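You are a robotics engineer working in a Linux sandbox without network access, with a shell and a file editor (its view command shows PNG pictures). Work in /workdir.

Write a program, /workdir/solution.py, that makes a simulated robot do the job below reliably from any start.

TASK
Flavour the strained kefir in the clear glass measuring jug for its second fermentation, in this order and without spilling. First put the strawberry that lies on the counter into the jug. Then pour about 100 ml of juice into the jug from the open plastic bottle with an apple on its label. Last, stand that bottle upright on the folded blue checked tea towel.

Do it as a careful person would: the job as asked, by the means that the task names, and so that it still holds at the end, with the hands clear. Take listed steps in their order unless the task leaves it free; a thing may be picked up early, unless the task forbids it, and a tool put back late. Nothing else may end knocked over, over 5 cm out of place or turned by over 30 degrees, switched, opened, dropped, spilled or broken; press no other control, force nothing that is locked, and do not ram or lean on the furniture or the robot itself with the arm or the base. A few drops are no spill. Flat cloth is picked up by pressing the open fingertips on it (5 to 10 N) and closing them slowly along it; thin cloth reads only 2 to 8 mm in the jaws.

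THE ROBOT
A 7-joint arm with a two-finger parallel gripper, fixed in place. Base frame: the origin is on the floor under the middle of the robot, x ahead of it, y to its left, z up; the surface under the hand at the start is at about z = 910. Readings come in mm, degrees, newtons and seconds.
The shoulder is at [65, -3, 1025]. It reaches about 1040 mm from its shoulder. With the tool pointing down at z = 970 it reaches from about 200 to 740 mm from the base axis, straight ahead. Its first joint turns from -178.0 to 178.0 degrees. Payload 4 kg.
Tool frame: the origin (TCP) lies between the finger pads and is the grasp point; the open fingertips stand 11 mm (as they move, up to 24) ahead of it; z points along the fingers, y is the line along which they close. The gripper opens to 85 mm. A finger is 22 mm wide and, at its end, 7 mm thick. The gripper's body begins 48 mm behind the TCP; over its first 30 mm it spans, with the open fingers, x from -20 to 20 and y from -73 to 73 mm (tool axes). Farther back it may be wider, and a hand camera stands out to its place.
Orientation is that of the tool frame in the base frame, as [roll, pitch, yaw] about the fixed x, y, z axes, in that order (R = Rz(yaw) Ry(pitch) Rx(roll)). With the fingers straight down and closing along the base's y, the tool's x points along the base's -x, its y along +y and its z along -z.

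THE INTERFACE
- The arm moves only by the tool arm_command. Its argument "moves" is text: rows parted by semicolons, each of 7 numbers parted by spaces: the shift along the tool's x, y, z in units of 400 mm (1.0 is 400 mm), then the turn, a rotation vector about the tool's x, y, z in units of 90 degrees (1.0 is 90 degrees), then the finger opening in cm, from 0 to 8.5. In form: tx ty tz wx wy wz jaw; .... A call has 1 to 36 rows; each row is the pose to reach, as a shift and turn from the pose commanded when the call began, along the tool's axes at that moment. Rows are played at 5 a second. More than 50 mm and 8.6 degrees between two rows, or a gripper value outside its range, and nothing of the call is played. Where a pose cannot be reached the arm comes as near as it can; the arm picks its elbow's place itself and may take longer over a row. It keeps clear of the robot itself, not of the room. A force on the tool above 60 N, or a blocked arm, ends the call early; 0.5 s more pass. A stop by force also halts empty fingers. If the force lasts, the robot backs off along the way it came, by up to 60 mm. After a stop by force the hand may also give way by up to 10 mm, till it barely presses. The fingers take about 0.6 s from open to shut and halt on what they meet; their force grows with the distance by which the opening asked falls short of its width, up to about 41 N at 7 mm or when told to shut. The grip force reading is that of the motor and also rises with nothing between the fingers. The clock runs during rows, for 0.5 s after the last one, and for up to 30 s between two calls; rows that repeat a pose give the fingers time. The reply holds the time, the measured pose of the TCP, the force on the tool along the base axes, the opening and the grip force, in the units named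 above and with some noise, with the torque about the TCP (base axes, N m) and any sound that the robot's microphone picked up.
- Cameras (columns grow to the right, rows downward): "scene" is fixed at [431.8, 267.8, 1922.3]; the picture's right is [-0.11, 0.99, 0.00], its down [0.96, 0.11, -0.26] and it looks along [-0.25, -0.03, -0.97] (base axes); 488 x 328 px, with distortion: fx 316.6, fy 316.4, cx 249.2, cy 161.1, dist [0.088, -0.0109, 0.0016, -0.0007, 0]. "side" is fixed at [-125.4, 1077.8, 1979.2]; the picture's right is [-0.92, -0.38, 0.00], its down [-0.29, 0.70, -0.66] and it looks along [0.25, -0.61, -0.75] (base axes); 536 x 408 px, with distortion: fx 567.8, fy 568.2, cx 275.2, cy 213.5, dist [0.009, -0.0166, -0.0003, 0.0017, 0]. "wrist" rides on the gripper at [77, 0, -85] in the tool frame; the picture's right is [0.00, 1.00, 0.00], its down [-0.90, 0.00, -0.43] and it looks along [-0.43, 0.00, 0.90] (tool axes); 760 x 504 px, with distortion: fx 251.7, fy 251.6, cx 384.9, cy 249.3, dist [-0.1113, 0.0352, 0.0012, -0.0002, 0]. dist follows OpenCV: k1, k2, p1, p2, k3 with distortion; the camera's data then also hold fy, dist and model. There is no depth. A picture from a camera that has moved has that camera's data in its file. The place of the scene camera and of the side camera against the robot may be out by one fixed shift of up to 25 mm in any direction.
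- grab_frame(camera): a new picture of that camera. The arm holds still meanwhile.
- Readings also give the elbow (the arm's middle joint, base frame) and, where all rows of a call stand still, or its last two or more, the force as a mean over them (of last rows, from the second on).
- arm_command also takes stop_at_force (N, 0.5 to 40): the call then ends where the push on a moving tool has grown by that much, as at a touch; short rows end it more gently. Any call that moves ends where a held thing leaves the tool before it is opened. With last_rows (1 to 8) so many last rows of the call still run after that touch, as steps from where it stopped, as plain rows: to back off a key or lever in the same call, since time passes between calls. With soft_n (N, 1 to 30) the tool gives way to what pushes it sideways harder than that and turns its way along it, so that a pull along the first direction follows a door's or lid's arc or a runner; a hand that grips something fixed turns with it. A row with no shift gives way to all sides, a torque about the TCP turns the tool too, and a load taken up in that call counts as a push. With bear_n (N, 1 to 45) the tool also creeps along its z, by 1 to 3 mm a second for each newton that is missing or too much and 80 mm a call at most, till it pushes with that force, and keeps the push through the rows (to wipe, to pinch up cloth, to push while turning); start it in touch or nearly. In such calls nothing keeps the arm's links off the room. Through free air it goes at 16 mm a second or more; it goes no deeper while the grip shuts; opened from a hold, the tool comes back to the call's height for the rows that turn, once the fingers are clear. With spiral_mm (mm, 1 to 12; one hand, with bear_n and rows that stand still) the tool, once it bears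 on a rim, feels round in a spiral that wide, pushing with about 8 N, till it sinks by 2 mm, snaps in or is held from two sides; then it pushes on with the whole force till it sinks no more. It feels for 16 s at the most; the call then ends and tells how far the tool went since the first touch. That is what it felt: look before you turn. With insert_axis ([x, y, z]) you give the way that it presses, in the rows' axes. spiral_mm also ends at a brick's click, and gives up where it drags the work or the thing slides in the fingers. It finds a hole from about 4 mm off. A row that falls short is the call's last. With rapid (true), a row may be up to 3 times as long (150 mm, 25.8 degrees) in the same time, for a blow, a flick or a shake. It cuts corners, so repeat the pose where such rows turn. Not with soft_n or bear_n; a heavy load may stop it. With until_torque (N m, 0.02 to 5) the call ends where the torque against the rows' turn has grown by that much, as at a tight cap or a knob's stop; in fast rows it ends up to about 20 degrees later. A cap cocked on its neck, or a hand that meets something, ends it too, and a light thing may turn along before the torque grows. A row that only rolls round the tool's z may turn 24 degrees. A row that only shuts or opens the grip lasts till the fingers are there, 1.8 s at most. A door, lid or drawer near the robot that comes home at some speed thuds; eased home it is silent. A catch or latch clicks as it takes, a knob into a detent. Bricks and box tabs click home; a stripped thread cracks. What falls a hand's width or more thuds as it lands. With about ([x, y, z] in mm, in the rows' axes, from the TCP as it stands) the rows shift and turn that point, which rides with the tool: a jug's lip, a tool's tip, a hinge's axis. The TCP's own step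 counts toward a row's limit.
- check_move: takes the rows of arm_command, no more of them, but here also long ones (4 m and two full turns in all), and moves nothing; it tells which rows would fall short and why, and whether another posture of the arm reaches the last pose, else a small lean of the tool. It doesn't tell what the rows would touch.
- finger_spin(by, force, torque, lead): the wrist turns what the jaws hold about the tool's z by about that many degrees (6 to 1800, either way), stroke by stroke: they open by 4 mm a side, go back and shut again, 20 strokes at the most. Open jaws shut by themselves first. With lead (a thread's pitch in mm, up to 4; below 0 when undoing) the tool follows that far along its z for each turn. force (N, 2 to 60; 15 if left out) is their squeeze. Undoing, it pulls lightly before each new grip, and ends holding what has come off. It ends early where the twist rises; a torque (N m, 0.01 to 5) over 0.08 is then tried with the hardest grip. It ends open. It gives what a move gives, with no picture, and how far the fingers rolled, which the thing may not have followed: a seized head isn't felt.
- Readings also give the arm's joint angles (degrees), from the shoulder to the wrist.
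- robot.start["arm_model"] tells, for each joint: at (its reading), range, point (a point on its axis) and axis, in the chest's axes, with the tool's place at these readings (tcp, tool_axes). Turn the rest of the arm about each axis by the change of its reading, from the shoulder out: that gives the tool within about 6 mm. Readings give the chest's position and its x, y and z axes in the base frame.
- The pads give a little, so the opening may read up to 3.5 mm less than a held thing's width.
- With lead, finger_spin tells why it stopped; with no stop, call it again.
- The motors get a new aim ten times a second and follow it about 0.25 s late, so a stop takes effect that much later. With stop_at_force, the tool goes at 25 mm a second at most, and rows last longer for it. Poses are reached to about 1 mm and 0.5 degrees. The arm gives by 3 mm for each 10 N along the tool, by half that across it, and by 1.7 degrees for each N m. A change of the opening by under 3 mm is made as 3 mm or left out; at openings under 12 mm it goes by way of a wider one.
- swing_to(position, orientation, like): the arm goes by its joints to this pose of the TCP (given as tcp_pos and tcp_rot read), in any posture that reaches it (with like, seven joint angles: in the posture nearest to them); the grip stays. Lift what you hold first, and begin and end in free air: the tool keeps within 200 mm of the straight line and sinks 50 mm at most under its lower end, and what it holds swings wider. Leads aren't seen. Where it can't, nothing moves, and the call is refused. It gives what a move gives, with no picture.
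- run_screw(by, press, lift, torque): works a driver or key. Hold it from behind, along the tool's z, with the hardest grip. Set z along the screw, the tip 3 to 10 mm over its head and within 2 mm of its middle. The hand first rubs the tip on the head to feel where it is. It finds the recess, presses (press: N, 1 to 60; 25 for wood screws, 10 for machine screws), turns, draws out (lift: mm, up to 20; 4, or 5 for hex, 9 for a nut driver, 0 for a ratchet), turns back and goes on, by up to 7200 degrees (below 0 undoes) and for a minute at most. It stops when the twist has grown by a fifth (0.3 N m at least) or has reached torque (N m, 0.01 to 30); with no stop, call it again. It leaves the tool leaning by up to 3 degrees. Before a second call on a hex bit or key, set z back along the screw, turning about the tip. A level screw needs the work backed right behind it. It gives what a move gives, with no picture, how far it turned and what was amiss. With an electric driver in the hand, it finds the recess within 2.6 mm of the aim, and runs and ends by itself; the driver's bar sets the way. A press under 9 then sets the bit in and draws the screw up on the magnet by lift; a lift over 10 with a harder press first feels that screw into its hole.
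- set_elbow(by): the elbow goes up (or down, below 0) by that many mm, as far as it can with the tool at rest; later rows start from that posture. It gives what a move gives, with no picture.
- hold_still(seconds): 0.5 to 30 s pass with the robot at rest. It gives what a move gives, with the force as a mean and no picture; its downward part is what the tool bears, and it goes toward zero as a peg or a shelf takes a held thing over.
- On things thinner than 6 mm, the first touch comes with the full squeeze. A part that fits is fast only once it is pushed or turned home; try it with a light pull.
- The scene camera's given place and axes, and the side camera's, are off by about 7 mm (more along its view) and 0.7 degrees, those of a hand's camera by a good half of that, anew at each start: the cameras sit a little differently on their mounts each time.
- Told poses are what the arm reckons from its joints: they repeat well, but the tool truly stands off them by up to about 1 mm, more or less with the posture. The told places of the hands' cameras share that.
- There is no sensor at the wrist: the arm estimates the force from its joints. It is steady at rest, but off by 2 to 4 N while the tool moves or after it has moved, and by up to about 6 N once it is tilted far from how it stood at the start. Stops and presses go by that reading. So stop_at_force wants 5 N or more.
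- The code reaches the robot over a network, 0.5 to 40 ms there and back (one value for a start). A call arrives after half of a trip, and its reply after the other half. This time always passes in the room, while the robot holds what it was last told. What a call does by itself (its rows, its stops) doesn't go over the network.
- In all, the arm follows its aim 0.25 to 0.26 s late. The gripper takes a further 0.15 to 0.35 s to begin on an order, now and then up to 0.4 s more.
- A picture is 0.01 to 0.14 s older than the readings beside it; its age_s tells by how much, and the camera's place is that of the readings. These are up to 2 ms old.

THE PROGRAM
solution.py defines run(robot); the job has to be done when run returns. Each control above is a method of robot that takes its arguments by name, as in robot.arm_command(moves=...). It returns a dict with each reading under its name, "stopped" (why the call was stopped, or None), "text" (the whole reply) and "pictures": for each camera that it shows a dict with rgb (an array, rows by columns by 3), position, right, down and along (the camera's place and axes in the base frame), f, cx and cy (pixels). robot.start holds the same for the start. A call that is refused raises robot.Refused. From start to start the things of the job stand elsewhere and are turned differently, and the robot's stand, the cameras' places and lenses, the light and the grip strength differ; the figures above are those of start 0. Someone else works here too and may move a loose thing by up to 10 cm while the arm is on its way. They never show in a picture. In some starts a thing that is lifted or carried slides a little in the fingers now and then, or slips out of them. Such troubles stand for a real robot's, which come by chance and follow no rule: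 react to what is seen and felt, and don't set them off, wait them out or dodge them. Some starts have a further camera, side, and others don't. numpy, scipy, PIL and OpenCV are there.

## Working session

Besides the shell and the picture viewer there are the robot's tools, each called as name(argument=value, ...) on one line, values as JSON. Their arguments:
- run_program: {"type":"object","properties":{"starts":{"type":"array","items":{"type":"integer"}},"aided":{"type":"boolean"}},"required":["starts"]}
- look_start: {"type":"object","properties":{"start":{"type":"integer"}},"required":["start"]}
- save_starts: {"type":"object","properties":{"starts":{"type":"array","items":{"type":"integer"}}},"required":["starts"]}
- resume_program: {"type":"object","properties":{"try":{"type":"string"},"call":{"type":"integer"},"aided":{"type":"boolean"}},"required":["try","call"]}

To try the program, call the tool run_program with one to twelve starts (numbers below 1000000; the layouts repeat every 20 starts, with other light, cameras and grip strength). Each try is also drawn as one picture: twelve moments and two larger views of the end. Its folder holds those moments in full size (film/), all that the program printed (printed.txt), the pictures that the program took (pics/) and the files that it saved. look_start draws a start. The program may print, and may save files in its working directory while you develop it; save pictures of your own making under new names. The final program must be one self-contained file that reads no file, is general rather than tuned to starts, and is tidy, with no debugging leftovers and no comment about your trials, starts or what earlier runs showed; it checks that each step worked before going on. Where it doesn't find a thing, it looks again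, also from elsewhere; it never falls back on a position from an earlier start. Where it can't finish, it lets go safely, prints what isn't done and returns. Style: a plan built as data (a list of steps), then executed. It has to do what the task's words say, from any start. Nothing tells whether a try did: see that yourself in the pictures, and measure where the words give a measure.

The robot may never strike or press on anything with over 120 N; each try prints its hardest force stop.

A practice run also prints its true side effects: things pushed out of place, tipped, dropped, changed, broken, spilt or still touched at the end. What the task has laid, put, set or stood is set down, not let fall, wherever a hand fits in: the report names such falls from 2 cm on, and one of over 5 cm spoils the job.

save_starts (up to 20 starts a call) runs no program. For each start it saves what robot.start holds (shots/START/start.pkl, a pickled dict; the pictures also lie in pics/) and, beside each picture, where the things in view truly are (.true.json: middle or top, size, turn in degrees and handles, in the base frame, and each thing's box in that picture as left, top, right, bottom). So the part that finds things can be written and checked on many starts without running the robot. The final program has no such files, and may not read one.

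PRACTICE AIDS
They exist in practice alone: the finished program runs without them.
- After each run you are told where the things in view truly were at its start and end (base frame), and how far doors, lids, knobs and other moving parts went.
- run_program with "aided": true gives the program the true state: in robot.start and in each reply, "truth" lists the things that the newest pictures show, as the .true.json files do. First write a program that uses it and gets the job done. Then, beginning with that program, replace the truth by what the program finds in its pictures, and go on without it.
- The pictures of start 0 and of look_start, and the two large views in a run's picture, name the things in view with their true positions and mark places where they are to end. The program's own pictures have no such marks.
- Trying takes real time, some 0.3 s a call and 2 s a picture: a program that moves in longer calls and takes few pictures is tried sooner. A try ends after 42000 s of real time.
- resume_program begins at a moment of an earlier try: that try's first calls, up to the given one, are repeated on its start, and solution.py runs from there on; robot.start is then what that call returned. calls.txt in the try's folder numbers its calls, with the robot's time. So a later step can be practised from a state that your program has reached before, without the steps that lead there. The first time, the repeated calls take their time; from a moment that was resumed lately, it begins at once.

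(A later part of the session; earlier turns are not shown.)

```bash
cd /workdir; sed -n 420,960p solution.py
```

```text
        ahead = (sine < 1) & (offsets @ self.frame[:3, 2] > 20)
        cosine = self.rays(pixels) @ unit(offsets[ahead]).T
        free = (cosine < np.sqrt(1 - sine[ahead] ** 2)).all(axis=1).reshape(pixels.shape[:2])
        return cv2.resize(free.astype(np.uint8), (width, height), interpolation=cv2.INTER_NEAREST)

    def without(self, balls):
        """This view with what lies behind the balls left out."""
        view = copy.copy(self)
        view.free = self.free & self.clear_of(balls)
        return view

    def project(self, points):
        local = carry(np.linalg.inv(self.frame), points)
        depth = np.maximum(local[..., 2], 1e-3)
        x, y = np.clip(local[..., 0] / depth, -2.5, 2.5), np.clip(local[..., 1] / depth, -2.5, 2.5)
        k1, k2, p1, p2, k3 = self.distortion
        r2 = x * x + y * y
        bend = np.maximum(1 + r2 * (k1 + r2 * (k2 + r2 * k3)), 0.6)
        u = x * bend + 2 * p1 * x * y + p2 * (r2 + 2 * x * x)
        v = y * bend + p1 * (r2 + 2 * y * y) + 2 * p2 * x * y
        return np.stack([u, v], -1) * self.lens.diagonal()[:2] + self.lens[:2, 2]

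    def straightened(self, pixels):
        """The pixels' rays in the camera's own axes."""
        flat = cv2.undistortPointsIter(np.asarray(pixels, float).reshape(-1, 1, 2), self.lens, self.distortion,
                                       None, None, (cv2.TERM_CRITERIA_COUNT, 20, 0)).reshape(-1, 2)
        return unit(np.column_stack([flat, np.ones(len(flat))]))

    def rays(self, pixels):
        return self.straightened(pixels) @ self.frame[:3, :3].T

    def sample(self, image, points):
        """An image's values at the points (rows by columns by 3), and which of them are in sight."""
        pixels = self.project(points).astype(np.float32)
        seen = cv2.remap(self.free, pixels, None, cv2.INTER_NEAREST) > 0
        return cv2.remap(image, pixels, None, cv2.INTER_LINEAR, borderMode=cv2.BORDER_REPLICATE), seen


class Patch:
    """A square of the counter as a grid: columns along x, rows along y."""

    def __init__(self, middle, half, step, counter):
        steps = np.arange(-half, half + step / 2, step)
        x, y = np.meshgrid(middle[0] + steps, middle[1] + steps)
        self.points, self.step = np.stack([x, y, np.full_like(x, counter)], -1), step
        self.wanted = np.ones(x.shape, bool)

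    def at(self, row, column):
        return self.points[0, 0] + self.step * np.array([column, row, 0])

    def within(self, middle, radius):
        return np.linalg.norm(self.points[..., :2] - middle[:2], axis=2) < radius

    def lifted(self, view, image, height):
        """An image as it would lie at a height over the patch, and where that is in sight."""
        return view.sample(image, self.points + height * UP)

    def band(self, inner, outer):
        """A ring-shaped kernel that sums to one, and the direction of each of its cells from the middle."""
        steps = np.arange(-np.ceil(outer / self.step), np.ceil(outer / self.step) + 1) * self.step
        offsets = steps[None, :] + 1j * steps[:, None]
        radius = np.abs(offsets)
        weights = np.clip(np.minimum(radius - inner if inner else np.inf, outer - radius) / self.step + 0.5, 0, 1)
        return weights / weights.sum(), np.angle(offsets)

    @staticmethod
    def spread(image, kernel):
        return cv2.filter2D(image.astype(np.float32), -1, kernel, borderType=cv2.BORDER_CONSTANT)

    def mean(self, values, seen, inner, outer):
        """The mean of what is seen in a ring round each point. It fades where little of the ring is seen."""
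        kernel = self.band(inner, outer)[0]
        return self.spread(values * seen, kernel) / np.maximum(self.spread(seen, kernel), 0.6)

    def roundness(self, view, height, inner, outer, order):
        """How well the edges at a height follow a ring round each point: bright outside (order 1) or any (order 2)."""
        light, seen = self.lifted(view, view.light, height)
        slope = cv2.Sobel(light, -1, 1, 0) + 1j * cv2.Sobel(light, -1, 0, 1)
        seen = cv2.erode(seen.astype(np.uint8), np.ones((3, 3)))
        edges = seen * (slope / np.hypot(np.abs(slope), 0.25 * self.step)) ** order
        kernel, angle = self.band(inner, outer)
        total = (self.spread(edges.real, kernel * np.cos(order * angle))
                 + self.spread(edges.imag, kernel * np.sin(order * angle)))
        return total / np.sqrt(np.maximum(self.spread(seen, kernel), 0.4))

    def peak(self, scores):
        """The place of the best score, and that score."""
        place, score = summit(scores)
        return self.at(*place), score


def summit(image):
    """The row and column of an image's highest point, finer than its pixels, and its height."""
    peak = np.unravel_index(np.argmax(image), image.shape)
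    place = np.array(peak, float)
    for axis, line in enumerate((image[:, peak[1]], image[peak[0]])):
        if 0 < peak[axis] < len(line) - 1:
            before, top, after = line[peak[axis] - 1:peak[axis] + 2]
            place[axis] += (after - before) / (2 * (2 * top - before - after) + 1e-9)
    return place, float(image[peak])


def ramp(values, low, high):
    return np.clip((values - low) / (high - low), 0, 1)


def matches(first, second, counter):
    """Pixels of two views that show the same spots of the counter's speckle."""
    patch = Patch((first.place + second.place) / 2, 560, 2.0, counter)
    maps, both = [], True
    for view in (first, second):
        light, seen = patch.lifted(view, view.light, 0)
        maps.append(light - cv2.GaussianBlur(light, (0, 0), 5))
        both = both & seen & patch.within(view.place, 1.5 * (view.place[2] - counter))
    half, slack = 16, 14
    both = cv2.erode(both.astype(np.uint8), np.ones((2 * half + 9, 2 * half + 9)))
    here, there = [], []
    for row, column in itertools.product(range(half + slack, len(both) - half - slack, 24), repeat=2):
        if not both[row, column]:
            continue
        spot, area = (image[row - size:row + size + 1, column - size:column + size + 1]
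                      for image, size in zip(maps, (half, half + slack)))
        place, likeness = summit(cv2.matchTemplate(area, spot, cv2.TM_CCOEFF_NORMED))
        if likeness > 0.65 and np.abs(place - slack).max() < slack - 1:
            here.append(patch.at(row, column))
            there.append(patch.at(*(place - slack + (row, column))))
    return first.project(np.reshape(here, (-1, 3))), second.project(np.reshape(there, (-1, 3)))


def calibrate(rig, views):
    """Sets the rig so that the views agree on the counter."""
    pairs, hues = [], []
    for first, second in itertools.combinations(views, 2):
        here, there = matches(first, second, rig.counter)
        if len(here) > 4:
            pairs.append((first.told, first.straightened(here), second.told, second.straightened(there)))
            hues.append(cv2.remap(cv2.blur(first.ratios, (9, 9)), here[None].astype(np.float32), None, 0)[0])
    if not pairs:
        raise Setback("the counter is not in view")

    def unpack(x):
        return pose(x[:3], Rotation.from_rotvec(x[3:6], degrees=True).as_matrix()), NOMINAL_COUNTER + x[6]

    def on_counter(frame, rays, height):
        rays = rays @ frame[:3, :3].T
        return frame[:2, 3] + rays[:, :2] * ((height - frame[2, 3]) / rays[:, 2:])

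    def misfit(x):
        mount, height = unpack(x)
        gaps = [on_counter(first @ mount, here, height) - on_counter(second @ mount, there, height)
                for first, here, second, there in pairs]
        return np.concatenate([*(gap.ravel() for gap in gaps), np.tile(x / [4, 4, 4, 0.5, 0.5, 0.5, 1], 12)])

    rough = least_squares(misfit, np.zeros(7), loss="soft_l1").x
    rig.mount, rig.counter = unpack(least_squares(misfit, rough, loss="cauchy").x)
    rig.hue = np.median(np.vstack(hues), axis=0)


# ---------------------------------------------------------------- finding the things

Thing = namedtuple("Thing", "place yaw")


def pooled(views, patch, scores):
    """The views' scores over a patch as one: a view counts where it sees the counter steeply."""
    total, weight = 0.0, 0.0
    for view in views:
        steep = ramp(unit(view.place - patch.points)[..., 2], 0.35, 0.85)
        share = steep * patch.spread(patch.lifted(view, view.light, KEFIR_HEIGHT)[1], patch.band(0, 30)[0])
        if share.max() > 0.05:
            total, weight = total + share * scores(view, patch), weight + share
    return np.where(patch.wanted, total / np.maximum(weight, 0.25 if len(views) == 1 else 1.3), 0.0)


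def berry_scores(view, patch):
    """A red spot of a strawberry's size with nothing red round it."""
    red, seen = patch.lifted(view, ramp(view.red, 0.45, 0.9), BERRY_MIDDLE)
    return patch.mean(red, seen, 0, 14) - 2 * patch.mean(red, seen, 29, 38)


def find_berry(views, patch):
    """The middle of the red outline, and the direction to the green leaves or, if they are hidden, from the tip."""
    place, score = patch.peak(pooled(views, patch, berry_scores))
    close = Patch(place, 45, 0.5, place[2])
    view = max(views, key=lambda view: berry_scores(view, close)[90, 90] * unit(view.place - place)[2] ** 2)
    red, seen = close.lifted(view, view.red, BERRY_MIDDLE)
    seen &= close.within(place, 34)
    parts = cv2.connectedComponents((seen & (red > 0.55)).astype(np.uint8))[1]
    sizes = np.bincount(parts[parts > 0], minlength=1)
    if score < 0.25 or sizes.max() * close.step ** 2 < 250:
        return None
    body = close.points[parts == np.argmax(sizes)][:, :2]
    outline = cv2.convexHull(body.astype(np.float32))[:, 0]
    moments = cv2.moments(outline)
    middle = np.array([moments["m10"], moments["m01"]]) / moments["m00"]
    green = close.lifted(view, ramp(view.yellow - view.red, 0.3, 0.7) * (view.red < -0.15), BERRY_MIDDLE)[0] * seen
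    if green.sum() > 8:
        stalk = np.tensordot(green, close.points[..., :2], 2) / green.sum() - body.mean(axis=0)
    else:
        stalk = middle - max(outline, key=lambda corner: apart(corner, middle))
    return Thing(np.append(middle, place[2]), bearing(stalk))


def towel_scores(view, patch):
    """A blue area of the towel's size with nothing blue round it."""
    blue, seen = patch.lifted(view, ramp(-view.warm, 0.75, 1.05), TOWEL_HEIGHT)
    return patch.mean(blue, seen, 0, 90) - patch.mean(blue, seen, 120, 140)


def find_towel(views, patch):
    """The square of the towel's size that covers most of the blue and none of the counter."""
    place, score = patch.peak(pooled(views, patch, towel_scores))
    if score < 0.2:
        return None
    close = Patch(place, 180, 2.0, place[2])

    def cloth(view, area):
        cool, seen = area.lifted(view, ramp(-view.warm, 0.2, 0.7), TOWEL_HEIGHT - 3)
        return seen * (cool - 0.5)

    evidence, fits = pooled(views, close, cloth), []
    for yaw in range(0, 90, 3):
        square = np.zeros((121, 121), np.float32)
        cv2.fillConvexPoly(square, np.round(cv2.boxPoints(((60, 60), (TOWEL_SIDE / 2,) * 2, yaw))).astype(int), 1)
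        fits.append((*close.peak(close.spread(evidence, square / square.sum())), yaw))
    place, score, yaw = max(fits, key=lambda fit: fit[1])
    return Thing(place, yaw) if score > 0.15 else None


def jug_scores(view, patch, rise=0.0):
    """The dark disc of the kefir, with the rings of the glass rim above it."""
    level, radius = KEFIR_HEIGHT + rise, KEFIR_RADIUS + rise / 7
    light, seen = patch.lifted(view, view.light - np.median(view.light[view.free > 0]), level)
    darker = patch.mean(light, seen, radius + 3, radius + 12) - patch.mean(light, seen, radius - 16, radius - 2)
    disc = patch.roundness(view, level, radius - 2, radius + 2, 1)
    rim = patch.roundness(view, JUG_HEIGHT - 4, JUG_RADIUS - 10, JUG_RADIUS, 2)
    grey = patch.mean(*patch.lifted(view, label_colour(view), level), 0, radius)
    return (np.minimum(disc, 2.5 * rim) + 1.5 * np.minimum(rim, disc) + 0.5 * np.clip(darker, 0, 0.35)
            - shortfall(0.3 - grey, 0))


def find_jug(views, patch, rise=0.0):
    place, score = patch.peak(pooled(views, patch, lambda view, area: jug_scores(view, area, rise)))
    return Thing(place, 0.0) if score > 0.62 else None


def bottle_scores(view, patch):
    """The yellow ring at the neck, with the white label under it."""
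    yellow, seen = patch.lifted(view, ring_colour(view), RING_HEIGHT)
    ring = patch.mean(yellow, seen, RING_RADIUS - 3, RING_RADIUS + 1) - np.maximum(
        patch.mean(yellow, seen, 0, RING_RADIUS - 9), patch.mean(yellow, seen, RING_RADIUS + 5, RING_RADIUS + 11))
    white, seen = patch.lifted(view, label_colour(view), LABEL_TOP - 10)
    label = patch.mean(white, seen, BOTTLE_HALF - 1, BOTTLE_HALF + 5) - patch.mean(white, seen, 0, 20)
    return ring + 0.3 * label


def ring_colour(view):
    return ramp(view.yellow - np.abs(view.red), -0.1, 0.7)


def label_colour(view):
    return ramp(-view.warm, 0.1, 0.45)


def juice_colour(view):
    return ramp(view.red, -0.05, 0.15) * ramp(view.red - view.yellow, -0.35, -0.1)


def contrast(view, image, places, points, offsets):
    """For each place, an image's mean at the points round it less its mean at these points shifted by the offsets."""
    values, seen = view.sample(image, places[:, None] + np.vstack([points, *(points + o for o in offsets)]))
    values, seen = (a.reshape(len(places), -1, len(points)) for a in (values, seen))
    return ((values[:, 0] - values[:, 1:].mean(axis=1)) * seen.all(axis=1)).mean(axis=1)


def bottle_yaw(view, place):
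    """How the square outline of the juice is turned round a place, or None where that is not plain."""
    patch = Patch(place, 70, 1.0, place[2])
    juice, seen = patch.lifted(view, cv2.GaussianBlur(juice_colour(view) - label_colour(view), (0, 0), 1), LABEL_TOP)
    juice = cv2.GaussianBlur(juice, (0, 0), 2)
    slope, outward = cv2.Sobel(juice, -1, 1, 0) + 1j * cv2.Sobel(juice, -1, 0, 1), (patch.points - place) @ [1, 1j, 0]
    weights = np.abs(slope) ** 2 * seen * patch.within(place, 62) * ((slope * outward.conj()).real < 0)
    fourfold = seen.mean() ** 2 * (weights * np.exp(4j * np.angle(slope))).sum() / (weights.sum() + 1)
    return np.angle(fourfold, deg=True) / 4 if abs(fourfold) > 0.28 else None


def label_outline(wall, camera):
    """Points on the sides and the foot of the label as a camera sees it, and the ways out of it from there."""
    sight = np.angle(((wall - camera) @ [1, 1j, 0]) / (-camera @ [1, 1j, 0]))
    across = heading(bearing(camera) - 90)
    front = wall[np.argsort(np.linalg.norm(wall - camera, axis=1))[:24:2]] + LABEL_BOTTOM * UP
    sides = [wall[end] + height * UP for end in (np.argmax(sight), np.argmin(sight))
             for height in np.linspace(LABEL_BOTTOM + 10, LABEL_TOP - 5, 12)]
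    return np.vstack([sides, front]), np.repeat([across, -across, -2 * UP], 12, axis=0)


def track_bottle(view, near, reach):
    """The bottle where it stands within reach of a known place, or None.

    It is told by its ring and the top edge of its label, and from low down by the label's whole outline.
    Its turn only shows from above.
    """
    yellow, white = ring_colour(view), label_colour(view)
    low = 1 - ramp(view.place[2] - near.place[2], BOTTLE_HEIGHT, BOTTLE_HEIGHT + 70)
    ring = circle(RING_RADIUS - 0.5, 32)
    wall = carry(turn("z", near.yaw), bottle_wall(0, circle(1, 72)))
    place = near.place
    for half, step, slack in ((reach, 2.5, 4.0), (4, 0.5, 2.5)):
        patch = Patch(place, half, step, place[2])
        places, up, out = patch.points.reshape(-1, 3), (3 + slack) * UP, ring * (slack + 1) / 20
        steep = ramp(unit(view.place - places - RING_HEIGHT * UP)[:, 2], 0.75, 0.9)
        outline, outward = label_outline(wall, view.place - place)
        scores = (contrast(view, yellow, places, ring + RING_HEIGHT * UP, [up, -up, out])
                  + steep * contrast(view, yellow, places, ring + RING_HEIGHT * UP, [out, -out])
                  + contrast(view, white, places, wall + (LABEL_TOP - slack) * UP, [2 * slack * UP])
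                  + 0.7 * low * contrast(view, white, places, outline - slack * outward, [2 * slack * outward]))
        place, score = patch.peak(scores.reshape(patch.wanted.shape))
    yaw = bottle_yaw(view, place) if low < 0.7 else None
    return Thing(place, yaw or near.yaw) if score > 0.22 + 0.2 * low else None


def find_bottle(views, patch):
    place, score = patch.peak(pooled(views, patch, bottle_scores))
    aslant = sorted(views, key=lambda view: abs(unit(view.place - place - LABEL_TOP * UP)[2] - 0.8))
    fits = (track_bottle(view, Thing(place, 0.0), 15) for view in aslant)
    return next(filter(None, fits), None) if score > 0.1 else None


FINDERS = {"bottle": find_bottle, "jug": find_jug, "towel": find_towel, "strawberry": find_berry}



# ---------------------------------------------------------------- the bottle in the hand

WALL_HEIGHTS = np.arange(40, 195, 0.25)


def on_wall(view, image, bottle, spread, side=0.0):
    """An image's values on the bottle's far wall, or on that of another side: a row for each height."""
    ways = np.array([heading(side + angle) for angle in np.linspace(-spread, spread, 25)])
    return view.sample(image, carry(bottle, bottle_wall(WALL_HEIGHTS[:, None, None], ways)))[0]


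def rises(values, below, above):
    """At each height of the wall, the mean over some mm above it less the mean over some mm below it."""
    below, above, at = int(4 * below), int(4 * above), np.arange(len(values))
    sums = np.cumsum(values[np.clip(np.arange(-below, len(values) + above), 0, at[-1])], axis=0)
    return (sums[at + below + above] - sums[at + below]) / above - (sums[at + below] - sums[at]) / below


def juice_edge(view, bottle):
    """The height on the far wall where the dark red juice ends against the inside of the label, or None."""
    red, warm, light = (np.median(on_wall(view, image, bottle, 27), axis=1)
                        for image in (view.red, view.warm, view.light))
    ending = -rises(ramp(red, -0.02, 0.15), 30, 15)
    ending += (WALL_HEIGHTS < LABEL_TOP) * rises(ramp(light - warm - np.median(light[:200]), 0.3, 0.8), 30, 5)
    edge = rises(light - warm, 3, 3) * (np.abs(WALL_HEIGHTS - WALL_HEIGHTS[np.argmax(ending)]) < 6)
    return WALL_HEIGHTS[np.argmax(edge)] if ending.max() > 0.4 and edge.max() > 0.25 else None


def far_label_edge(view, bottle, juice):
    """The height on the far wall, above the juice, where the cool white of the label ends, or None."""
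    edge = np.quantile(rises(on_wall(view, view.warm, bottle, 60), 2, 2), 0.35, axis=1)
    edge = np.minimum(edge, 0.06 + 0.2 * edge) - 0.001 * np.abs(WALL_HEIGHTS - LABEL_TOP)
    edge *= (WALL_HEIGHTS > juice + 5) & (WALL_HEIGHTS < LABEL_TOP + 4)
    return WALL_HEIGHTS[np.argmax(edge)] if edge.max() > 0.03 else None


def near_label_edge(view, bottle):
    """The height on the near wall where the label ends, or None. It is less exact, but shows in a full bottle too."""
    edge = np.median(rises(on_wall(view, view.warm, bottle, 40, side=180), 3, 3), axis=1)
    edge *= (WALL_HEIGHTS > GRIP_HEIGHT) & (WALL_HEIGHTS < LABEL_TOP + 7)
    return WALL_HEIGHTS[np.argmax(edge)] if edge.max() > 0.13 else None


def ring_height(view, bottle):
    """The height at which the near side of the neck's ring shows, or None. It comes into view after a long slide."""
    heights, axis = np.arange(RING_HEIGHT - 120, RING_HEIGHT + 60, 0.5), bottle[:3, 2]
    arc = carry(bottle, (RING_RADIUS - 1) * np.array([heading(angle) for angle in range(120, 241, 5)]))
    yellow = ring_colour(view) ** 2
    band = np.minimum(*(contrast(view, yellow, np.outer(heights, axis), arc, [way * axis]) for way in (-5, 5)))
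    return heights[np.argmax(band)] if band.max() > 0.38 else None


class Hold:
    """How the bottle sits in the fingers, how high the juice stands in it, and how much juice that is."""

    def __init__(self, tool, bottle):
        self.pose, self.level, self.content = np.linalg.inv(tool) @ bottle, None, None

    def follow(self, view, tool):
        """Tells by the ring, the label's top or the juice's edge how far the bottle has slid.

        The content counts as known only where the label's top shows above the juice in the upright bottle.
        """
        bottle = tool @ self.pose
        ring, near = ring_height(view, bottle), near_label_edge(view, bottle)
        if ring:
            slide, self.level, self.content = RING_HEIGHT - ring, None, None
        elif bottle[2, 2] < 0.99:
            slide = shortfall(near or LABEL_TOP, LABEL_TOP)
        else:
            juice = juice_edge(view, bottle)
            far = juice and far_label_edge(view, bottle, juice)
            if far and near and abs(far - near) > 7 and far - juice < 18:
                far = None
            marks = [(LABEL_TOP, far)] if far else [(LABEL_TOP, near), (self.level, juice)]
            slide = max((was - now for was, now in marks if was and now), default=0.0)
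            self.level = juice + slide if juice else self.level
            self.content = far and bottle_room(0, self.level - BOTTLE_HEIGHT)
        self.pose = self.pose @ pose(-slide * UP)

    def is_firm(self):
        """Whether the pads still lie on the flat faces, near the bottle's middle of mass."""
        return np.linalg.inv(self.pose)[2, 3] < GRIP_HEIGHT + 25


# ---------------------------------------------------------------- measuring the juice

def bottle_room(tilt, head=0.0):
    """How much the bottle holds at a tilt, with the juice standing by a head over its lip."""
    y, z = np.meshgrid(np.arange(-35.5, 36), np.arange(3.5, BOTTLE_HEIGHT))
    half, power = bottle_shape(z)
    width = 2 * (half - WALL) * np.maximum(1 - np.abs(y / (half - WALL)) ** power, 0) ** (1 / power)
    over_lip = (z - BOTTLE_HEIGHT) * np.cos(np.radians(tilt)) - (y - MOUTH_RADIUS) * np.sin(np.radians(tilt))
    return float((width * np.clip(head - over_lip + 0.5, 0, 1)).sum() / 1000)


TILTS = np.arange(96.0, 55.0, -1.0)
ROOMS = np.array([bottle_room(tilt) for tilt in TILTS])
CONTENTS = np.arange(150.0, 820.0, 2.0)


def tilt_for(room):
    """The tilt at which the bottle holds no more than this."""
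    return float(np.interp(room, ROOMS, TILTS))


class Gauge:
    """Reckons how much juice has left the bottle.

    It follows many guesses at the bottle's content by the law of flow over a weir, and trusts those that match the
    weight lost while the arm stands still. A move shifts the force reading and misses its tilt by a little, so after
    each one the count starts anew, from blurred guesses.
    """

    def __init__(self, content, doubt, tilt, clock):
        self.counted, self.left = 0.0, CONTENTS
        self.trust = (1 + ((CONTENTS - content) / doubt) ** 2) ** -1.5
        self.clock, self.tilt, self.force, self.tares = clock, tilt, np.zeros(3), []

    def outflow(self, seconds):
        """What runs out in the coming seconds, for each guess."""
        room = bottle_room(self.tilt)
        excess, area = np.maximum(self.left - room, 0), (bottle_room(self.tilt, 4) - room) / 4
        return excess - excess / (1 + WEIR / area ** 2 * excess * seconds)

    def advance(self, clock):
        self.left, self.clock = self.left - self.outflow(clock - self.clock), clock

    def moved(self, clock, tilt):
        """Takes note of a move that has just ended in a tilt."""
        self.advance(max(self.clock, clock - 0.35))
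        self.counted = self.volume(0)
        self.trust = (1 + ((CONTENTS[:, None] - self.left) / 10) ** 2) ** -2.5 @ (self.trust / self.trust.sum())
        self.left, self.tilt, self.tares = CONTENTS, tilt, []

    def weigh(self, clock, force):
        """Takes the mean force of the last half second. One that has jumped sideways has shifted, as after a move."""
        self.advance(clock - 0.25)
        earlier = self.tares if apart(force, self.force) < 0.09 else []
        tare = force[2] * ML_PER_NEWTON + self.left
        if earlier:
            self.trust = self.trust / self.trust.sum() * (1 + ((tare - np.mean(earlier, axis=0)) / 4) ** 2) ** -2.5
        self.force, self.tares = force, [*earlier, tare]

    def expected(self, values):
        return float(np.average(values, weights=self.trust))

    def volume(self, later):
        """What will have run out some seconds from now."""
        return self.counted + self.expected(CONTENTS - self.left + self.outflow(later))

    def sluggish(self):
        return len(self.tares) > 2 and self.expected(self.outflow(1.0)) < 3.0


# ---------------------------------------------------------------- choosing the moves

Option = namedtuple("Option", "cost joints poses")
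Stance = namedtuple("Stance", "azimuth side")

CAMERA = pose((77, 0, -85)) @ turn("y", -25.5) @ turn("z", 90)


def looking_at(target, distance, azimuth, dip):
    """The tool's pose that shows the target a little above the picture's middle, clear of the fingers."""
    sight = turn("z", azimuth) @ turn("y", dip) @ [1, 0, 0, 0]
    facing = aimed((0, 0, 0), azimuth, dip - 17)
    return shifted(facing, target - distance * sight[:3] - (facing @ CAMERA)[:3, 3])


def side_ways(azimuth):
    """Ways from a side grip back and up to free air, as shifts, each with its cost."""
    for back, rise in ((95, 20), (65, 85), (30, 135)):
        way = rise * UP - back * heading(azimuth)
        yield rise / 20, [way / 2, way, way + max(20, 110 - rise) * UP]


def cheapest(options, purpose):
    """The key and the value of the cheapest of the options that exist."""
    options = [(key, option) for key, option in options.items() if option]
    if not options:
        raise NoWay(f"there is no way to {purpose}")
    return min(options, key=lambda item: item[1].cost)


class Scene:
    """What is known of the things, and the moves that suit it."""

    def __init__(self, arm):
        self.arm, self.model = arm, arm.model
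        self.rig = Rig()
        self.things = {}
        self.hold = None

    def outward(self, place):
        return bearing(place - self.model.base)

    def in_hand(self):
        """The hand, and the bottle if it is held, as balls in the tool frame."""
        balls = hand_balls(self.arm.jaw)
        return balls if self.hold is None else np.vstack([balls, moved_balls(self.hold.pose, bottle_balls())])

    def obstacles(self, *but, floor=0.0):
        """The robot's mast, the counter and the tall things on it as cylinders, but for those named."""
        cylinders = [MAST] if "counter" in but else [MAST, (0, 0, 5000, self.rig.counter + floor)]
        for name, outline in (("jug", JUG_OUTLINE), ("bottle", BOTTLE_OUTLINE)):
            if name in self.things and name not in but:
                x, y, z = self.things[name].place
                cylinders += [(x, y, radius, z + height) for radius, height in outline]
```

```bash
cd /workdir; sed -n 960,1490p solution.py
```

```text
                cylinders += [(x, y, radius, z + height) for radius, height in outline]
        return cylinders

    def option(self, poses, cost, cylinders, wrist_up=False, joints=None, room=25.0):
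        """Rates a row of tool poses by the joints' margins and the gaps to the obstacles, or gives None."""
        in_hand = self.in_hand()
        if min(gap_to(moved_balls(p, in_hand), cylinders) for p in poses) < 2:
            return None
        first = self.model.posture(poses[0], wrist_up) if joints is None else joints
        track = None if first is None else self.model.follow(poses, first)
        if track is None:
            return None
        gap, margin = self.arm.gap(track, in_hand, cylinders), self.model.margin(track)
        if gap < 2 or margin < 3:
            return None
        effort = np.abs(track[0] - self.arm.joints).max() / 30
        return Option(cost + effort + 2 * shortfall(gap, room) + 2 * shortfall(margin, 18), track[0], poses)

    def viewpoint(self, name, target, distance, dip, aside):
        """A pose near the wanted one from which nothing tall hides a thing."""
        cylinders, screens, options = self.obstacles(), self.obstacles(name, "jug", "counter"), {}
        for off, flatter, further in itertools.product((0, -25, 25, -50, 50, -80, 80), (0, 15), (0, 60, 120)):
            tool = looking_at(target, distance + further, self.outward(target) + aside + off, dip - flatter)
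            sight = np.column_stack([np.linspace((tool @ CAMERA)[:3, 3], target, 15), np.zeros(15)])
            cost = abs(off) / 3 + flatter + further / 5 + shortfall(gap_to(sight, screens), 25)
            options[off, flatter, further] = self.option([tool], cost, cylinders, room=60)
        return cheapest(options, f"look at the {name}")[1]

    # ---- with the strawberry

    def berry_grasp(self):
        """From a hover down onto the strawberry, the fingers across its widest part where there is room."""
        berry = self.things["strawberry"]
        middle, yaw = berry.place + BERRY_MIDDLE * UP, berry.yaw
        cylinders, balls, options = self.obstacles("counter"), hand_balls(BERRY_GRIP), {}
        for twist, lean, roll in itertools.product((0, -20, 20, -40, 40), (0, 12, -12, 24, -24, 36), (0, -8, 8)):
            for flip in (0, 180):
                grasp = aimed(middle, yaw + twist + flip, 90 - lean) @ turn("x", roll) @ pose((0, 0, -12))
                grasp = shifted(grasp, shortfall(lowest(grasp, balls), self.rig.counter + 5) * UP)
                near = grasp @ pose((0, 0, -50))
                cost = 0.6 * abs(twist) + 0.4 * abs(lean) + abs(roll)
                options[twist, flip, lean, roll] = self.option([shifted(near, 50 * UP), near, grasp], cost, cylinders)
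        return cheapest(options, "reach the strawberry")[1]

    def berry_release(self):
        """From a hover with the jug in sight down into it, as deep as the knuckles allow."""
        rim, cylinders, options = self.things["jug"].place + JUG_HEIGHT * UP, self.obstacles("jug"), {}
        for yaw, lean in itertools.product(range(0, 360, 20), (0, 8, 16, 24, -8, -16)):
            poses = [aimed(rim, yaw, 90 - lean) @ pose((x, 0, z)) for x, z in ((-25, -100), (-15, -45), (0, 27))]
            options[yaw, lean] = self.option(poses, abs(lean), cylinders)
        return cheapest(options, "reach into the jug")[1]

    # ---- with the bottle

    def bottle_grasp(self):
        """From above the bottle down to its side, the fingers on two flat faces and the palm clear of it."""
        bottle, cylinders, options = self.things["bottle"], self.obstacles("bottle"), {}
        for face, skew, pitch in itertools.product(range(0, 360, 90), (0, -10, 10), (10, 18, 26)):
            azimuth = bottle.yaw + face + skew
            ahead, top = heading(azimuth), bottle.place + BOTTLE_HEIGHT * UP
            grasp = aimed(bottle.place + GRIP_HEIGHT * UP + 0.6 * (8 - pitch) * ahead, azimuth, pitch)
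            hovers = {0: [aimed(top + 40 * UP - 30 * ahead, azimuth, 35)],
                      1: [aimed(top + 70 * UP - 80 * ahead, azimuth, pitch)], 25: []}
            for (cost, way), (extra, hover) in itertools.product(side_ways(azimuth), hovers.items()):
                poses = [*hover, *(shifted(grasp, shift) for shift in way[::-1]), grasp]
                option = self.option([*poses, shifted(grasp, CARRY_HEIGHT * UP)],
                                     cost + extra + (pitch - 10) / 2 + 3 * abs(skew), cylinders, wrist_up=True)
                options[azimuth, pitch, cost, extra] = option and option._replace(poses=poses)
        return cheapest(options, "reach the bottle")[1]

    def tool_for(self, bottle):
        return bottle @ np.linalg.inv(self.hold.pose)

    def standing(self, place, azimuth):
        """The tool's pose that has the bottle upright with its foot at a place."""
        return self.tool_for(pose(place) @ turn("z", azimuth))

    def carrying(self, place, azimuth):
        """The tool's pose that has the bottle upright over a place, high enough to pass the jug."""
        return self.standing((place[0], place[1], self.rig.counter + CARRY_HEIGHT), azimuth)

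    def way_to(self, goal):
        """Tool poses that right the bottle, carry it round the robot and end in the goal."""
        ends = []
        for tool in (self.arm.aim, goal):
            foot = tool @ self.hold.pose
            middle = carry(foot, GRIP_HEIGHT * UP)
            azimuth = self.outward(middle)
            ends.append((apart(middle, self.model.base), azimuth, wrap(bearing(foot[:3, 0]) - azimuth)))
        return [*(self.carrying(self.model.base + radius * heading(azimuth), azimuth + aside)
                  for radius, azimuth, aside in np.linspace(*ends, 7)), goal]

    def carry_option(self, poses, cost, cylinders):
        """Rates carrying the bottle to the first of the poses and on through the others."""
        return self.option([*self.way_to(poses[0]), *poses[1:]], cost, cylinders, joints=self.arm.joints, room=12)

    def peeking(self, target, stance, wider=0.0):
        """The bottle tipped just short of a target, so that the camera sees past it, and higher than the jug."""
        tool = self.tool_for(turn("z", stance.azimuth) @ turn("y", 12) @ turn("x", -stance.side * SAFE_TILT))
        camera = tool @ CAMERA
        sight = camera[:3, :3] @ unit([-0.85 * stance.side, -wider, 1])
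        height = camera[2, 3] - lowest(tool, self.in_hand()) + self.rig.counter + JUG_HEIGHT + 22
        return shifted(tool, target + (height - target[2]) / sight[2] * sight - camera[:3, 3])

    def pouring(self, stance, tilt):
        """The bottle tilted with its lip over the jug, as low as jug and counter allow."""
        jug, (azimuth, side) = self.things["jug"].place, stance
        lip = pose(jug - heading(azimuth + 90 * side) * (15 + 2 * shortfall(tilt, 55)))
        tool = self.tool_for(lip @ turn("z", azimuth) @ turn("x", -side * tilt)
                             @ pose((0, -side * MOUTH_RADIUS, -BOTTLE_HEIGHT)))
        x, y, z, size = moved_balls(tool, self.in_hand()).T
        lift, reach = self.rig.counter + 58 + size - z, size + 10
        for radius, height in JUG_OUTLINE:
            outside = np.maximum(np.hypot(x - jug[0], y - jug[1]) - radius, 0)
            above = np.where(outside < reach, np.sqrt(np.maximum(reach ** 2 - outside ** 2, 0)), 3 * (reach - outside))
            lift = np.maximum(lift, jug[2] + height + above - z)
        return shifted(tool, lift.max() * UP)

    def pouring_stance(self, last_tilt):
        """The hand's azimuth and the side to tip to."""
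        jug, cylinders, options = self.things["jug"].place, self.obstacles(), {}
        for aside, side in itertools.product((-75, -60, -45, -30, -15, 15, 30, 45, 60, 75), (-1, 1)):
            stance = Stance(self.outward(jug) + aside, side)
            poses = [self.peeking(jug + KEFIR_HEIGHT * UP, stance),
                     *(self.pouring(stance, tilt) for tilt in np.linspace(SAFE_TILT, last_tilt + 3, 5))]
            options[stance] = self.carry_option(poses, abs(aside) / 15, cylinders)
        return cheapest(options, "pour")[0]

    def peeking_stance(self, target, azimuth, wider):
        """A stance near an azimuth from which to peek at a target."""
        stances = [Stance(azimuth + off, side) for off in range(-140, 141, 20) for side in (-1, 1)]
        return cheapest({stance: self.carry_option([self.peeking(target, stance, wider)],
                                                   abs(stance.azimuth - azimuth) / 4, self.obstacles())
                         for stance in stances}, "look past the bottle")[0]

    def setting_down(self, place):
        """The hand's azimuth for standing the bottle at a place, and the way out from there."""
        cylinders, options, ways = self.obstacles(floor=-20), {}, {}
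        for aside in range(-100, 101, 10):
            azimuth = self.outward(place) + aside
            down = self.standing(place, azimuth)
            for cost, way in side_ways(azimuth):
                poses = [self.carrying(place, azimuth), down, *(shifted(down, shift) for shift in way)]
                options[azimuth, cost] = self.carry_option(poses, cost + abs(aside) / 15, cylinders)
                ways[azimuth, cost] = way
        key = cheapest(options, "set the bottle down")[0]
        return key[0], ways[key]


# ---------------------------------------------------------------- the steps

# For each look over the whole counter: the azimuths, how far out to aim, and the dip.
SURVEYS = (((-40, -6, 28, 62), 500, 80), ((-52, -23, 10, 45, 68), 630, 68), ((-45, -20, 5, 30, 55), 500, 88))
# For a close look at each thing: the height to aim at, the distance and the dip.
VIEWPOINTS = {"strawberry": (BERRY_MIDDLE, 260, 80), "jug": (KEFIR_HEIGHT, 280, 80),
              "bottle": (LABEL_TOP, 300, 58), "towel": (TOWEL_HEIGHT, 380, 70)}


class Job(Scene):
    """The steps of the job, and how far it has come."""

    def __init__(self, robot):
        super().__init__(Arm(robot))
        self.surveys = itertools.cycle(SURVEYS)
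        self.calibrated = False
        self.carried, self.taken_from = None, None
        self.way_out, self.blind_spots = [], set()
        self.berry_in_jug, self.bottle_on_towel = False, False
        self.poured = 0.0

    # ---- looking

    def view_of(self, picture):
        balls = hand_balls(self.arm.jaw)
        if self.carried == "strawberry":
            balls = np.vstack([balls, (0, 0, 12, 24)])
        return View(picture, self.rig, moved_balls(self.arm.measured(), balls))

    def look(self):
        """Takes a picture. A held bottle is checked in it, and then its body is left out of it."""
        view = self.view_of(self.arm.robot.grab_frame(camera="wrist")["pictures"]["wrist"])
        if self.hold is None:
            return view
        self.hold.follow(view, self.arm.measured())
        return view.without(moved_balls(self.arm.measured() @ self.hold.pose, bottle_core(LABEL_TOP)))

    def missing(self):
        settled = (self.carried, "strawberry" if self.berry_in_jug else None)
        return [name for name in FINDERS if name not in self.things and name not in settled]

    def note(self, name, found):
        """Keeps the place of a thing that was looked for. Returns whether it was found."""
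        if found:
            self.things[name] = found
            if name == "strawberry" and "jug" in self.things:
                self.berry_in_jug = apart(found.place, self.things["jug"].place) < KEFIR_RADIUS + 5
        return found is not None

    def search(self, name, views, patch):
        """Looks for a thing on a patch of the counter."""
        if name != "bottle" and "bottle" in self.things:
            bottle = moved_balls(pose(self.things["bottle"].place), bottle_core(RING_HEIGHT))
            views = [view.without(bottle) for view in views]
        rise = (15 * self.berry_in_jug + self.poured) / JUG_ML_PER_MM
        return self.note(name, find_jug(views, patch, rise) if name == "jug" else FINDERS[name](views, patch))

    def spot(self, name, view):
        """Looks for a thing near where it was."""
        before = self.things[name]
        if name == "bottle":
            return self.note(name, track_bottle(view, before, 110))
        patch = Patch(before.place, 270 if name == "towel" else 200, 1.5, before.place[2])
        patch.wanted = patch.within(before.place, 130)
        return self.search(name, [view], patch)

    def locate(self, name):
        """Has a close look at a thing, if need be from several sides, and at the tall things near it."""
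        height, distance, dip = VIEWPOINTS[name]
        place = self.things[name].place
        near = [other for other in ("bottle", "jug")
                if other != name and other in self.things and apart(self.things[other].place, place) < 300]
        for further, aside in ((0, 0), (70, 30), (140, -30)):
            try:
                self.travel(self.viewpoint(name, place + height * UP, distance + further, dip, aside).joints)
            except NoWay:
                continue
            view = self.look()
            for other in near:
                self.spot(other, view)
            if self.spot(name, view):
                return
        del self.things[name]
        raise Setback(f"the {name} is no longer where it was")

    def survey(self):
        """Looks over the counter from high up, works out how the hand's camera sits, and finds what is missing."""
        self.put_back()
        azimuths, radius, dip = next(self.surveys)
        start = self.arm.robot.start
        views = [self.view_of(start["pictures"]["wrist"])] if self.arm.reading is start else []
        for azimuth in azimuths if self.outward(self.arm.aim[:3, 3]) < 20 else azimuths[::-1]:
            target = self.model.base + radius * heading(azimuth) + self.rig.counter * UP
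            with contextlib.suppress(NoWay):
                self.travel(self.model.posture(looking_at(target, 500, azimuth, dip)))
                views.append(self.look())
        if not self.calibrated:
            calibrate(self.rig, views)
            self.calibrated = True
        patch = Patch((420, 60), 760, 2.5, self.rig.counter)
        patch.wanted = patch.within(self.model.base, 830) & ~patch.within(self.model.base, 230)
        unseen = [name for name in self.missing() if not self.search(name, views, patch)]
        if unseen:
            raise Setback(f"not seen: {', '.join(unseen)}")

    # ---- getting there and away

    def travel(self, joints):
        """Takes the hand through free air. Where it can, it stays above the bottle, which may have been moved."""
        self.arm.travel(joints, self.obstacles(floor=BOTTLE_HEIGHT), self.obstacles())

    def approach(self, name, choice):
        """Goes along the chosen poses to a thing. It looks from each but the last, and corrects the next by that.

        Where the thing does not show at its place, it looks from elsewhere. If the thing has not moved after all,
        the next approach does without that look.
        """
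        planned = self.things[name]
        self.travel(choice.joints)
        for count, goal in enumerate(choice.poses):
            self.go(shifted(goal, self.things[name].place - planned.place), step=12, angle=4)
            self.way_out = [earlier[:3, 3] - goal[:3, 3] for earlier in choice.poses[:count]][::-1]
            if goal is choice.poses[-1] or (name, count) in self.blind_spots:
                continue
            if not (self.spot(name, self.look()) and self.stays(name, planned)):
                self.things[name] = planned
                self.leave()
                self.locate(name)
                if self.stays(name, planned):
                    self.blind_spots.add((name, count))
                raise Setback(f"the {name} did not show at its place")

    def stays(self, name, before):
        """Whether a thing still stands as it did."""
        thing, fold = self.things[name], 4 if name == "bottle" else 2
        return apart(thing.place, before.place) < 12 and abs(wrap(fold * (thing.yaw - before.yaw))) < fold * 20

    def go(self, *waypoints, **options):
        """Moves, and checks that the arm got there and still has what it carries."""
        arrived = self.arm.move(*waypoints, **options)
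        self.check_grip()
        if not arrived:
            raise Setback(f"the arm did not get through ({self.arm.reading['stopped'] or 'out of reach'})")

    def leave(self):
        """Takes the hand back out to free air."""
        start, way, self.way_out = self.arm.aim, self.way_out, []
        if way:
            self.arm.move(*(shifted(start, shift) for shift in way), step=15)

    def check_grip(self):
        """Notices when the carried thing has left the fingers. It is then looked for under the hand."""
        name, reading = self.carried, self.arm.reading
        if name is None or reading["grip_force"] > 0.7:
            return
        self.things[name] = self.taken_from._replace(place=np.append(self.arm.measured()[:2, 3], self.rig.counter))
        back = -100 * self.arm.aim[:3, 2]
        self.carried, self.hold, self.way_out = None, None, [back, back + 100 * UP] if self.hold else self.way_out
        raise Setback(f"the {name} has slipped out of the fingers")

    def recover(self, trouble):
        """After a setback: opens an empty hand and takes it out to free air, or starts afresh from a dead end."""
        with contextlib.suppress(Setback, self.arm.robot.Refused):
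            if self.carried:
                self.arm.wait(0.5)
                self.check_grip()
            if isinstance(trouble, NoWay):
                self.put_back()
        if not self.carried and self.arm.jaw < BERRY_OPENING:
            self.arm.set_jaw(self.arm.jaw + 8)
        elif not self.carried and self.arm.jaw > BERRY_OPENING:
            self.arm.set_jaw(OPEN)
        self.leave()

    def put_back(self):
        """Sets a held bottle down where it was taken from."""
        if self.carried == "bottle":
            self.set_down(self.taken_from.place)

    def let_go(self):
        """Sets down whatever is in the hand, where it was taken from."""
        self.put_back()
        if self.carried == "strawberry":
            self.things["strawberry"] = self.taken_from
            choice = self.berry_grasp()
            self.travel(choice.joints)
            self.arm.move(*choice.poses, step=12, stop_at_force=7)
            self.arm.set_jaw(BERRY_OPENING)
            self.carried = None
            self.arm.move(*choice.poses[-2::-1])

    # ---- the strawberry

    def pick_berry(self):
        self.arm.set_jaw(BERRY_OPENING)
        self.locate("strawberry")
        if self.berry_in_jug:
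            return
        self.approach("strawberry", self.berry_grasp())
        for width in (BERRY_GRIP, BERRY_GRIP, BERRY_GRIP - 2):
            self.arm.set_jaw(42)
            self.arm.set_jaw(width)
            if self.arm.reading["grip_force"] > 2:
                break
        else:
            raise Setback("the fingers missed the strawberry")
        self.carried, self.taken_from = "strawberry", self.things.pop("strawberry")
        self.leave()
        self.check_grip()

    def put_berry(self):
        self.approach("jug", self.berry_release())
        self.arm.set_jaw(self.arm.jaw + 7)
        self.carried = None
        self.leave()
        self.things["strawberry"] = self.things["jug"]
        if not (self.spot("strawberry", self.look()) and self.berry_in_jug):
            self.locate("strawberry")

    # ---- the bottle

    def take_bottle(self):
        self.arm.set_jaw(OPEN)
        self.locate("bottle")
        self.approach("bottle", self.bottle_grasp())
        self.arm.set_jaw(74, BOTTLE_GRIP)
        if not BOTTLE_GRIP + 1.5 < self.arm.reading["gripper_width"] < 76:
            raise Setback("the fingers did not close on the bottle's faces")
        tool, place = self.arm.measured(), self.things["bottle"].place
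        azimuth = bearing(tool[:3, 2])
        across = heading(azimuth + 90)
        self.hold = Hold(tool, pose(place - across * (across @ (place - tool[:3, 3]))) @ turn("z", azimuth))
        self.carried, self.taken_from = "bottle", self.things.pop("bottle")
        self.look()
        self.go(shifted(self.arm.aim, 10 * UP), step=5)
        self.go(self.carrying(place, azimuth), step=15)
        way, self.way_out = self.way_out, []
        self.look()
        if not self.hold.is_firm():
            self.lower(place, azimuth, way)
            raise Setback("the bottle has slid in the fingers")

    def check_hold(self):
        """Sets the bottle down for a new grip once it has slid too far."""
        if not self.hold.is_firm():
            self.put_back()
            raise Setback("the bottle has slid in the fingers")

    def carry_to(self, goal):
        self.go(*self.way_to(goal), step=25, angle=5)

    def peek(self, name, stance=None, azimuth=None):
        """Looks past the held bottle at a thing, if need be from elsewhere too, and checks that it has not moved."""
        planned = self.things[name]
        target = planned.place + VIEWPOINTS[name][0] * UP
        for wider, aside in ((0.0, 0), (0.35, -25), (0.5, 25)):
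            if wider or not stance:
                stance = self.peeking_stance(target, (stance.azimuth if stance else azimuth) + aside, wider)
            self.carry_to(self.peeking(target, stance, wider))
            if self.spot(name, self.look()):
                if wider or apart(self.things[name].place, planned.place) > 20:
                    raise Setback(f"the {name} has been moved")
                return
        del self.things[name]
        raise Setback(f"the {name} is no longer where it was")

    def pour(self):
        """Pours by weight, then checks by the level in the righted bottle. Too little leads to another pour."""
        before, earlier = self.hold.content, self.poured
        content, doubt = (before, 30) if before else (640 - earlier, 50)
        stance = self.pouring_stance(tilt_for(content - 220))
        self.peek("jug", stance)
        self.check_hold()
        tilts = np.linspace(SAFE_TILT, tilt_for(content + 2 * doubt), 8)
        self.hold.level = self.hold.content = None
        try:
            self.go(*(self.pouring(stance, tilt) for tilt in tilts), step=15)
            left = self.meter(stance, Gauge(content, doubt, tilts[-1], self.arm.reading["clock"]))
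        finally:
            if self.hold:
                self.arm.move(*(self.pouring(stance, tilt) for tilt in tilts[::-1]), step=20)
                self.arm.move(self.way_to(self.arm.aim)[0], step=20, angle=4)
        self.arm.wait(2.0)
        self.check_grip()
        self.look()
        after = self.hold.content
        if before and after and before - after < self.poured - earlier - 50 and after < left - 25:
            self.poured = earlier + max(before - after, 0)
            raise Setback("the level shows that too little has run out")
        self.check_hold()

    def meter(self, stance, gauge):
        """Tilts the bottle on whenever the flow is slow, until enough has run out. Returns what should be left."""
        wanted = JUICE_WANTED - self.poured
        try:
            while gauge.volume(1.3) < wanted and gauge.tilt < TILTS.max():
                if gauge.sluggish() and gauge.volume(5.0) < wanted:
                    tilt = tilt_for(bottle_room(gauge.tilt) - np.clip(wanted - gauge.volume(0), 20, 45))
                    self.go(self.pouring(stance, tilt))
                    gauge.moved(self.arm.reading["clock"], tilt)
                self.arm.wait(0.5)
                self.check_grip()
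                gauge.weigh(self.arm.reading["clock"], self.arm.reading["mean force"])
        finally:
            self.poured += gauge.volume(0.8)
        return gauge.expected(gauge.left)

    def set_down(self, place):
        """Carries the held bottle to a place and stands it there."""
        azimuth, way = self.setting_down(place)
        self.carry_to(self.carrying(place, azimuth))
        self.look()
        self.lower(place, azimuth, way)

    def lower(self, place, azimuth, way):
        """Stands the bottle on the place under it, by touch, and takes the hand away."""
        self.way_out = [(CARRY_HEIGHT - 40) * UP]
        self.arm.move(self.standing(place + 30 * UP, azimuth), step=15, angle=3, stop_at_force=15)
        self.check_grip()
        self.look()
        for allowed in (12, 35):  # an early touch counts only if it comes again
            self.arm.move(self.standing(place - 28 * UP, azimuth), step=2.5, stop_at_force=7)
            self.check_grip()
            foot = (self.arm.measured() @ self.hold.pose)[:3, 3]
            if self.arm.reading["stopped"] and foot[2] < place[2] + allowed:
                break
        else:
            raise Setback("the bottle did not touch down at the expected height")
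        self.arm.set_jaw(68, 74, OPEN)
        self.things["bottle"] = Thing(np.append(foot[:2], place[2]), azimuth)
        self.carried, self.hold, self.way_out = None, None, way
        self.leave()
        above = shifted(self.arm.aim, 60 * UP)
        self.arm.move(above, above @ turn("y", -30), step=20)

    def stand_bottle(self):
        self.peek("towel", azimuth=self.setting_down(self.things["towel"].place + TOWEL_HEIGHT * UP)[0])
        self.set_down(self.things["towel"].place + TOWEL_HEIGHT * UP)
        view = self.look()
        for name in [name for name in ("bottle", "towel") if not self.spot(name, view)]:
            self.locate(name)
        self.bottle_on_towel = apart(self.things["bottle"].place, self.things["towel"].place) < 42
        if not self.bottle_on_towel:
            raise Setback("the bottle does not stand well on the towel")


# ---------------------------------------------------------------- the plan

Step = namedtuple("Step", "task action done tries")

PLAN = [
    Step("find the things", Job.survey, lambda job: not job.missing(), 5),
    Step("pick up the strawberry", Job.pick_berry, lambda job: job.berry_in_jug or job.carried == "strawberry", 8),
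    Step("put the strawberry into the jug", Job.put_berry, lambda job: job.berry_in_jug, 8),
    Step("pick up the bottle", Job.take_bottle, lambda job: job.bottle_on_towel or job.carried == "bottle", 8),
    Step("pour the juice", Job.pour, lambda job: job.poured > JUICE_WANTED - JUICE_SLACK, 6),
    Step("stand the bottle on the towel", Job.stand_bottle, lambda job: job.bottle_on_towel, 6),
]


def run(robot):
    """Always works on the first step that is not done, so that a setback leads back to the step that mends it."""
    job, tries = Job(robot), Counter()
    while True:
        step = next((step for step in PLAN if not step.done(job)), None)
        if step is None:
            print(f"Done: the strawberry is in the jug, about {job.poured:.0f} ml of juice are poured, "
                  "and the bottle stands on the towel.")
            return
        if tries[step.task] == step.tries:
            break
        tries[step.task] += 1
        try:
            step.action(job)
        except (Setback, robot.Refused) as trouble:
            print(f"Trying to {step.task}: {trouble}.")
            job.recover(trouble)
    try:
        job.let_go()
    except (Setback, robot.Refused) as trouble:
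        print(f"Trying to let go: {trouble}.")
    print("Not done: " + "; ".join(step.task for step in PLAN if not step.done(job)) + ".")
```

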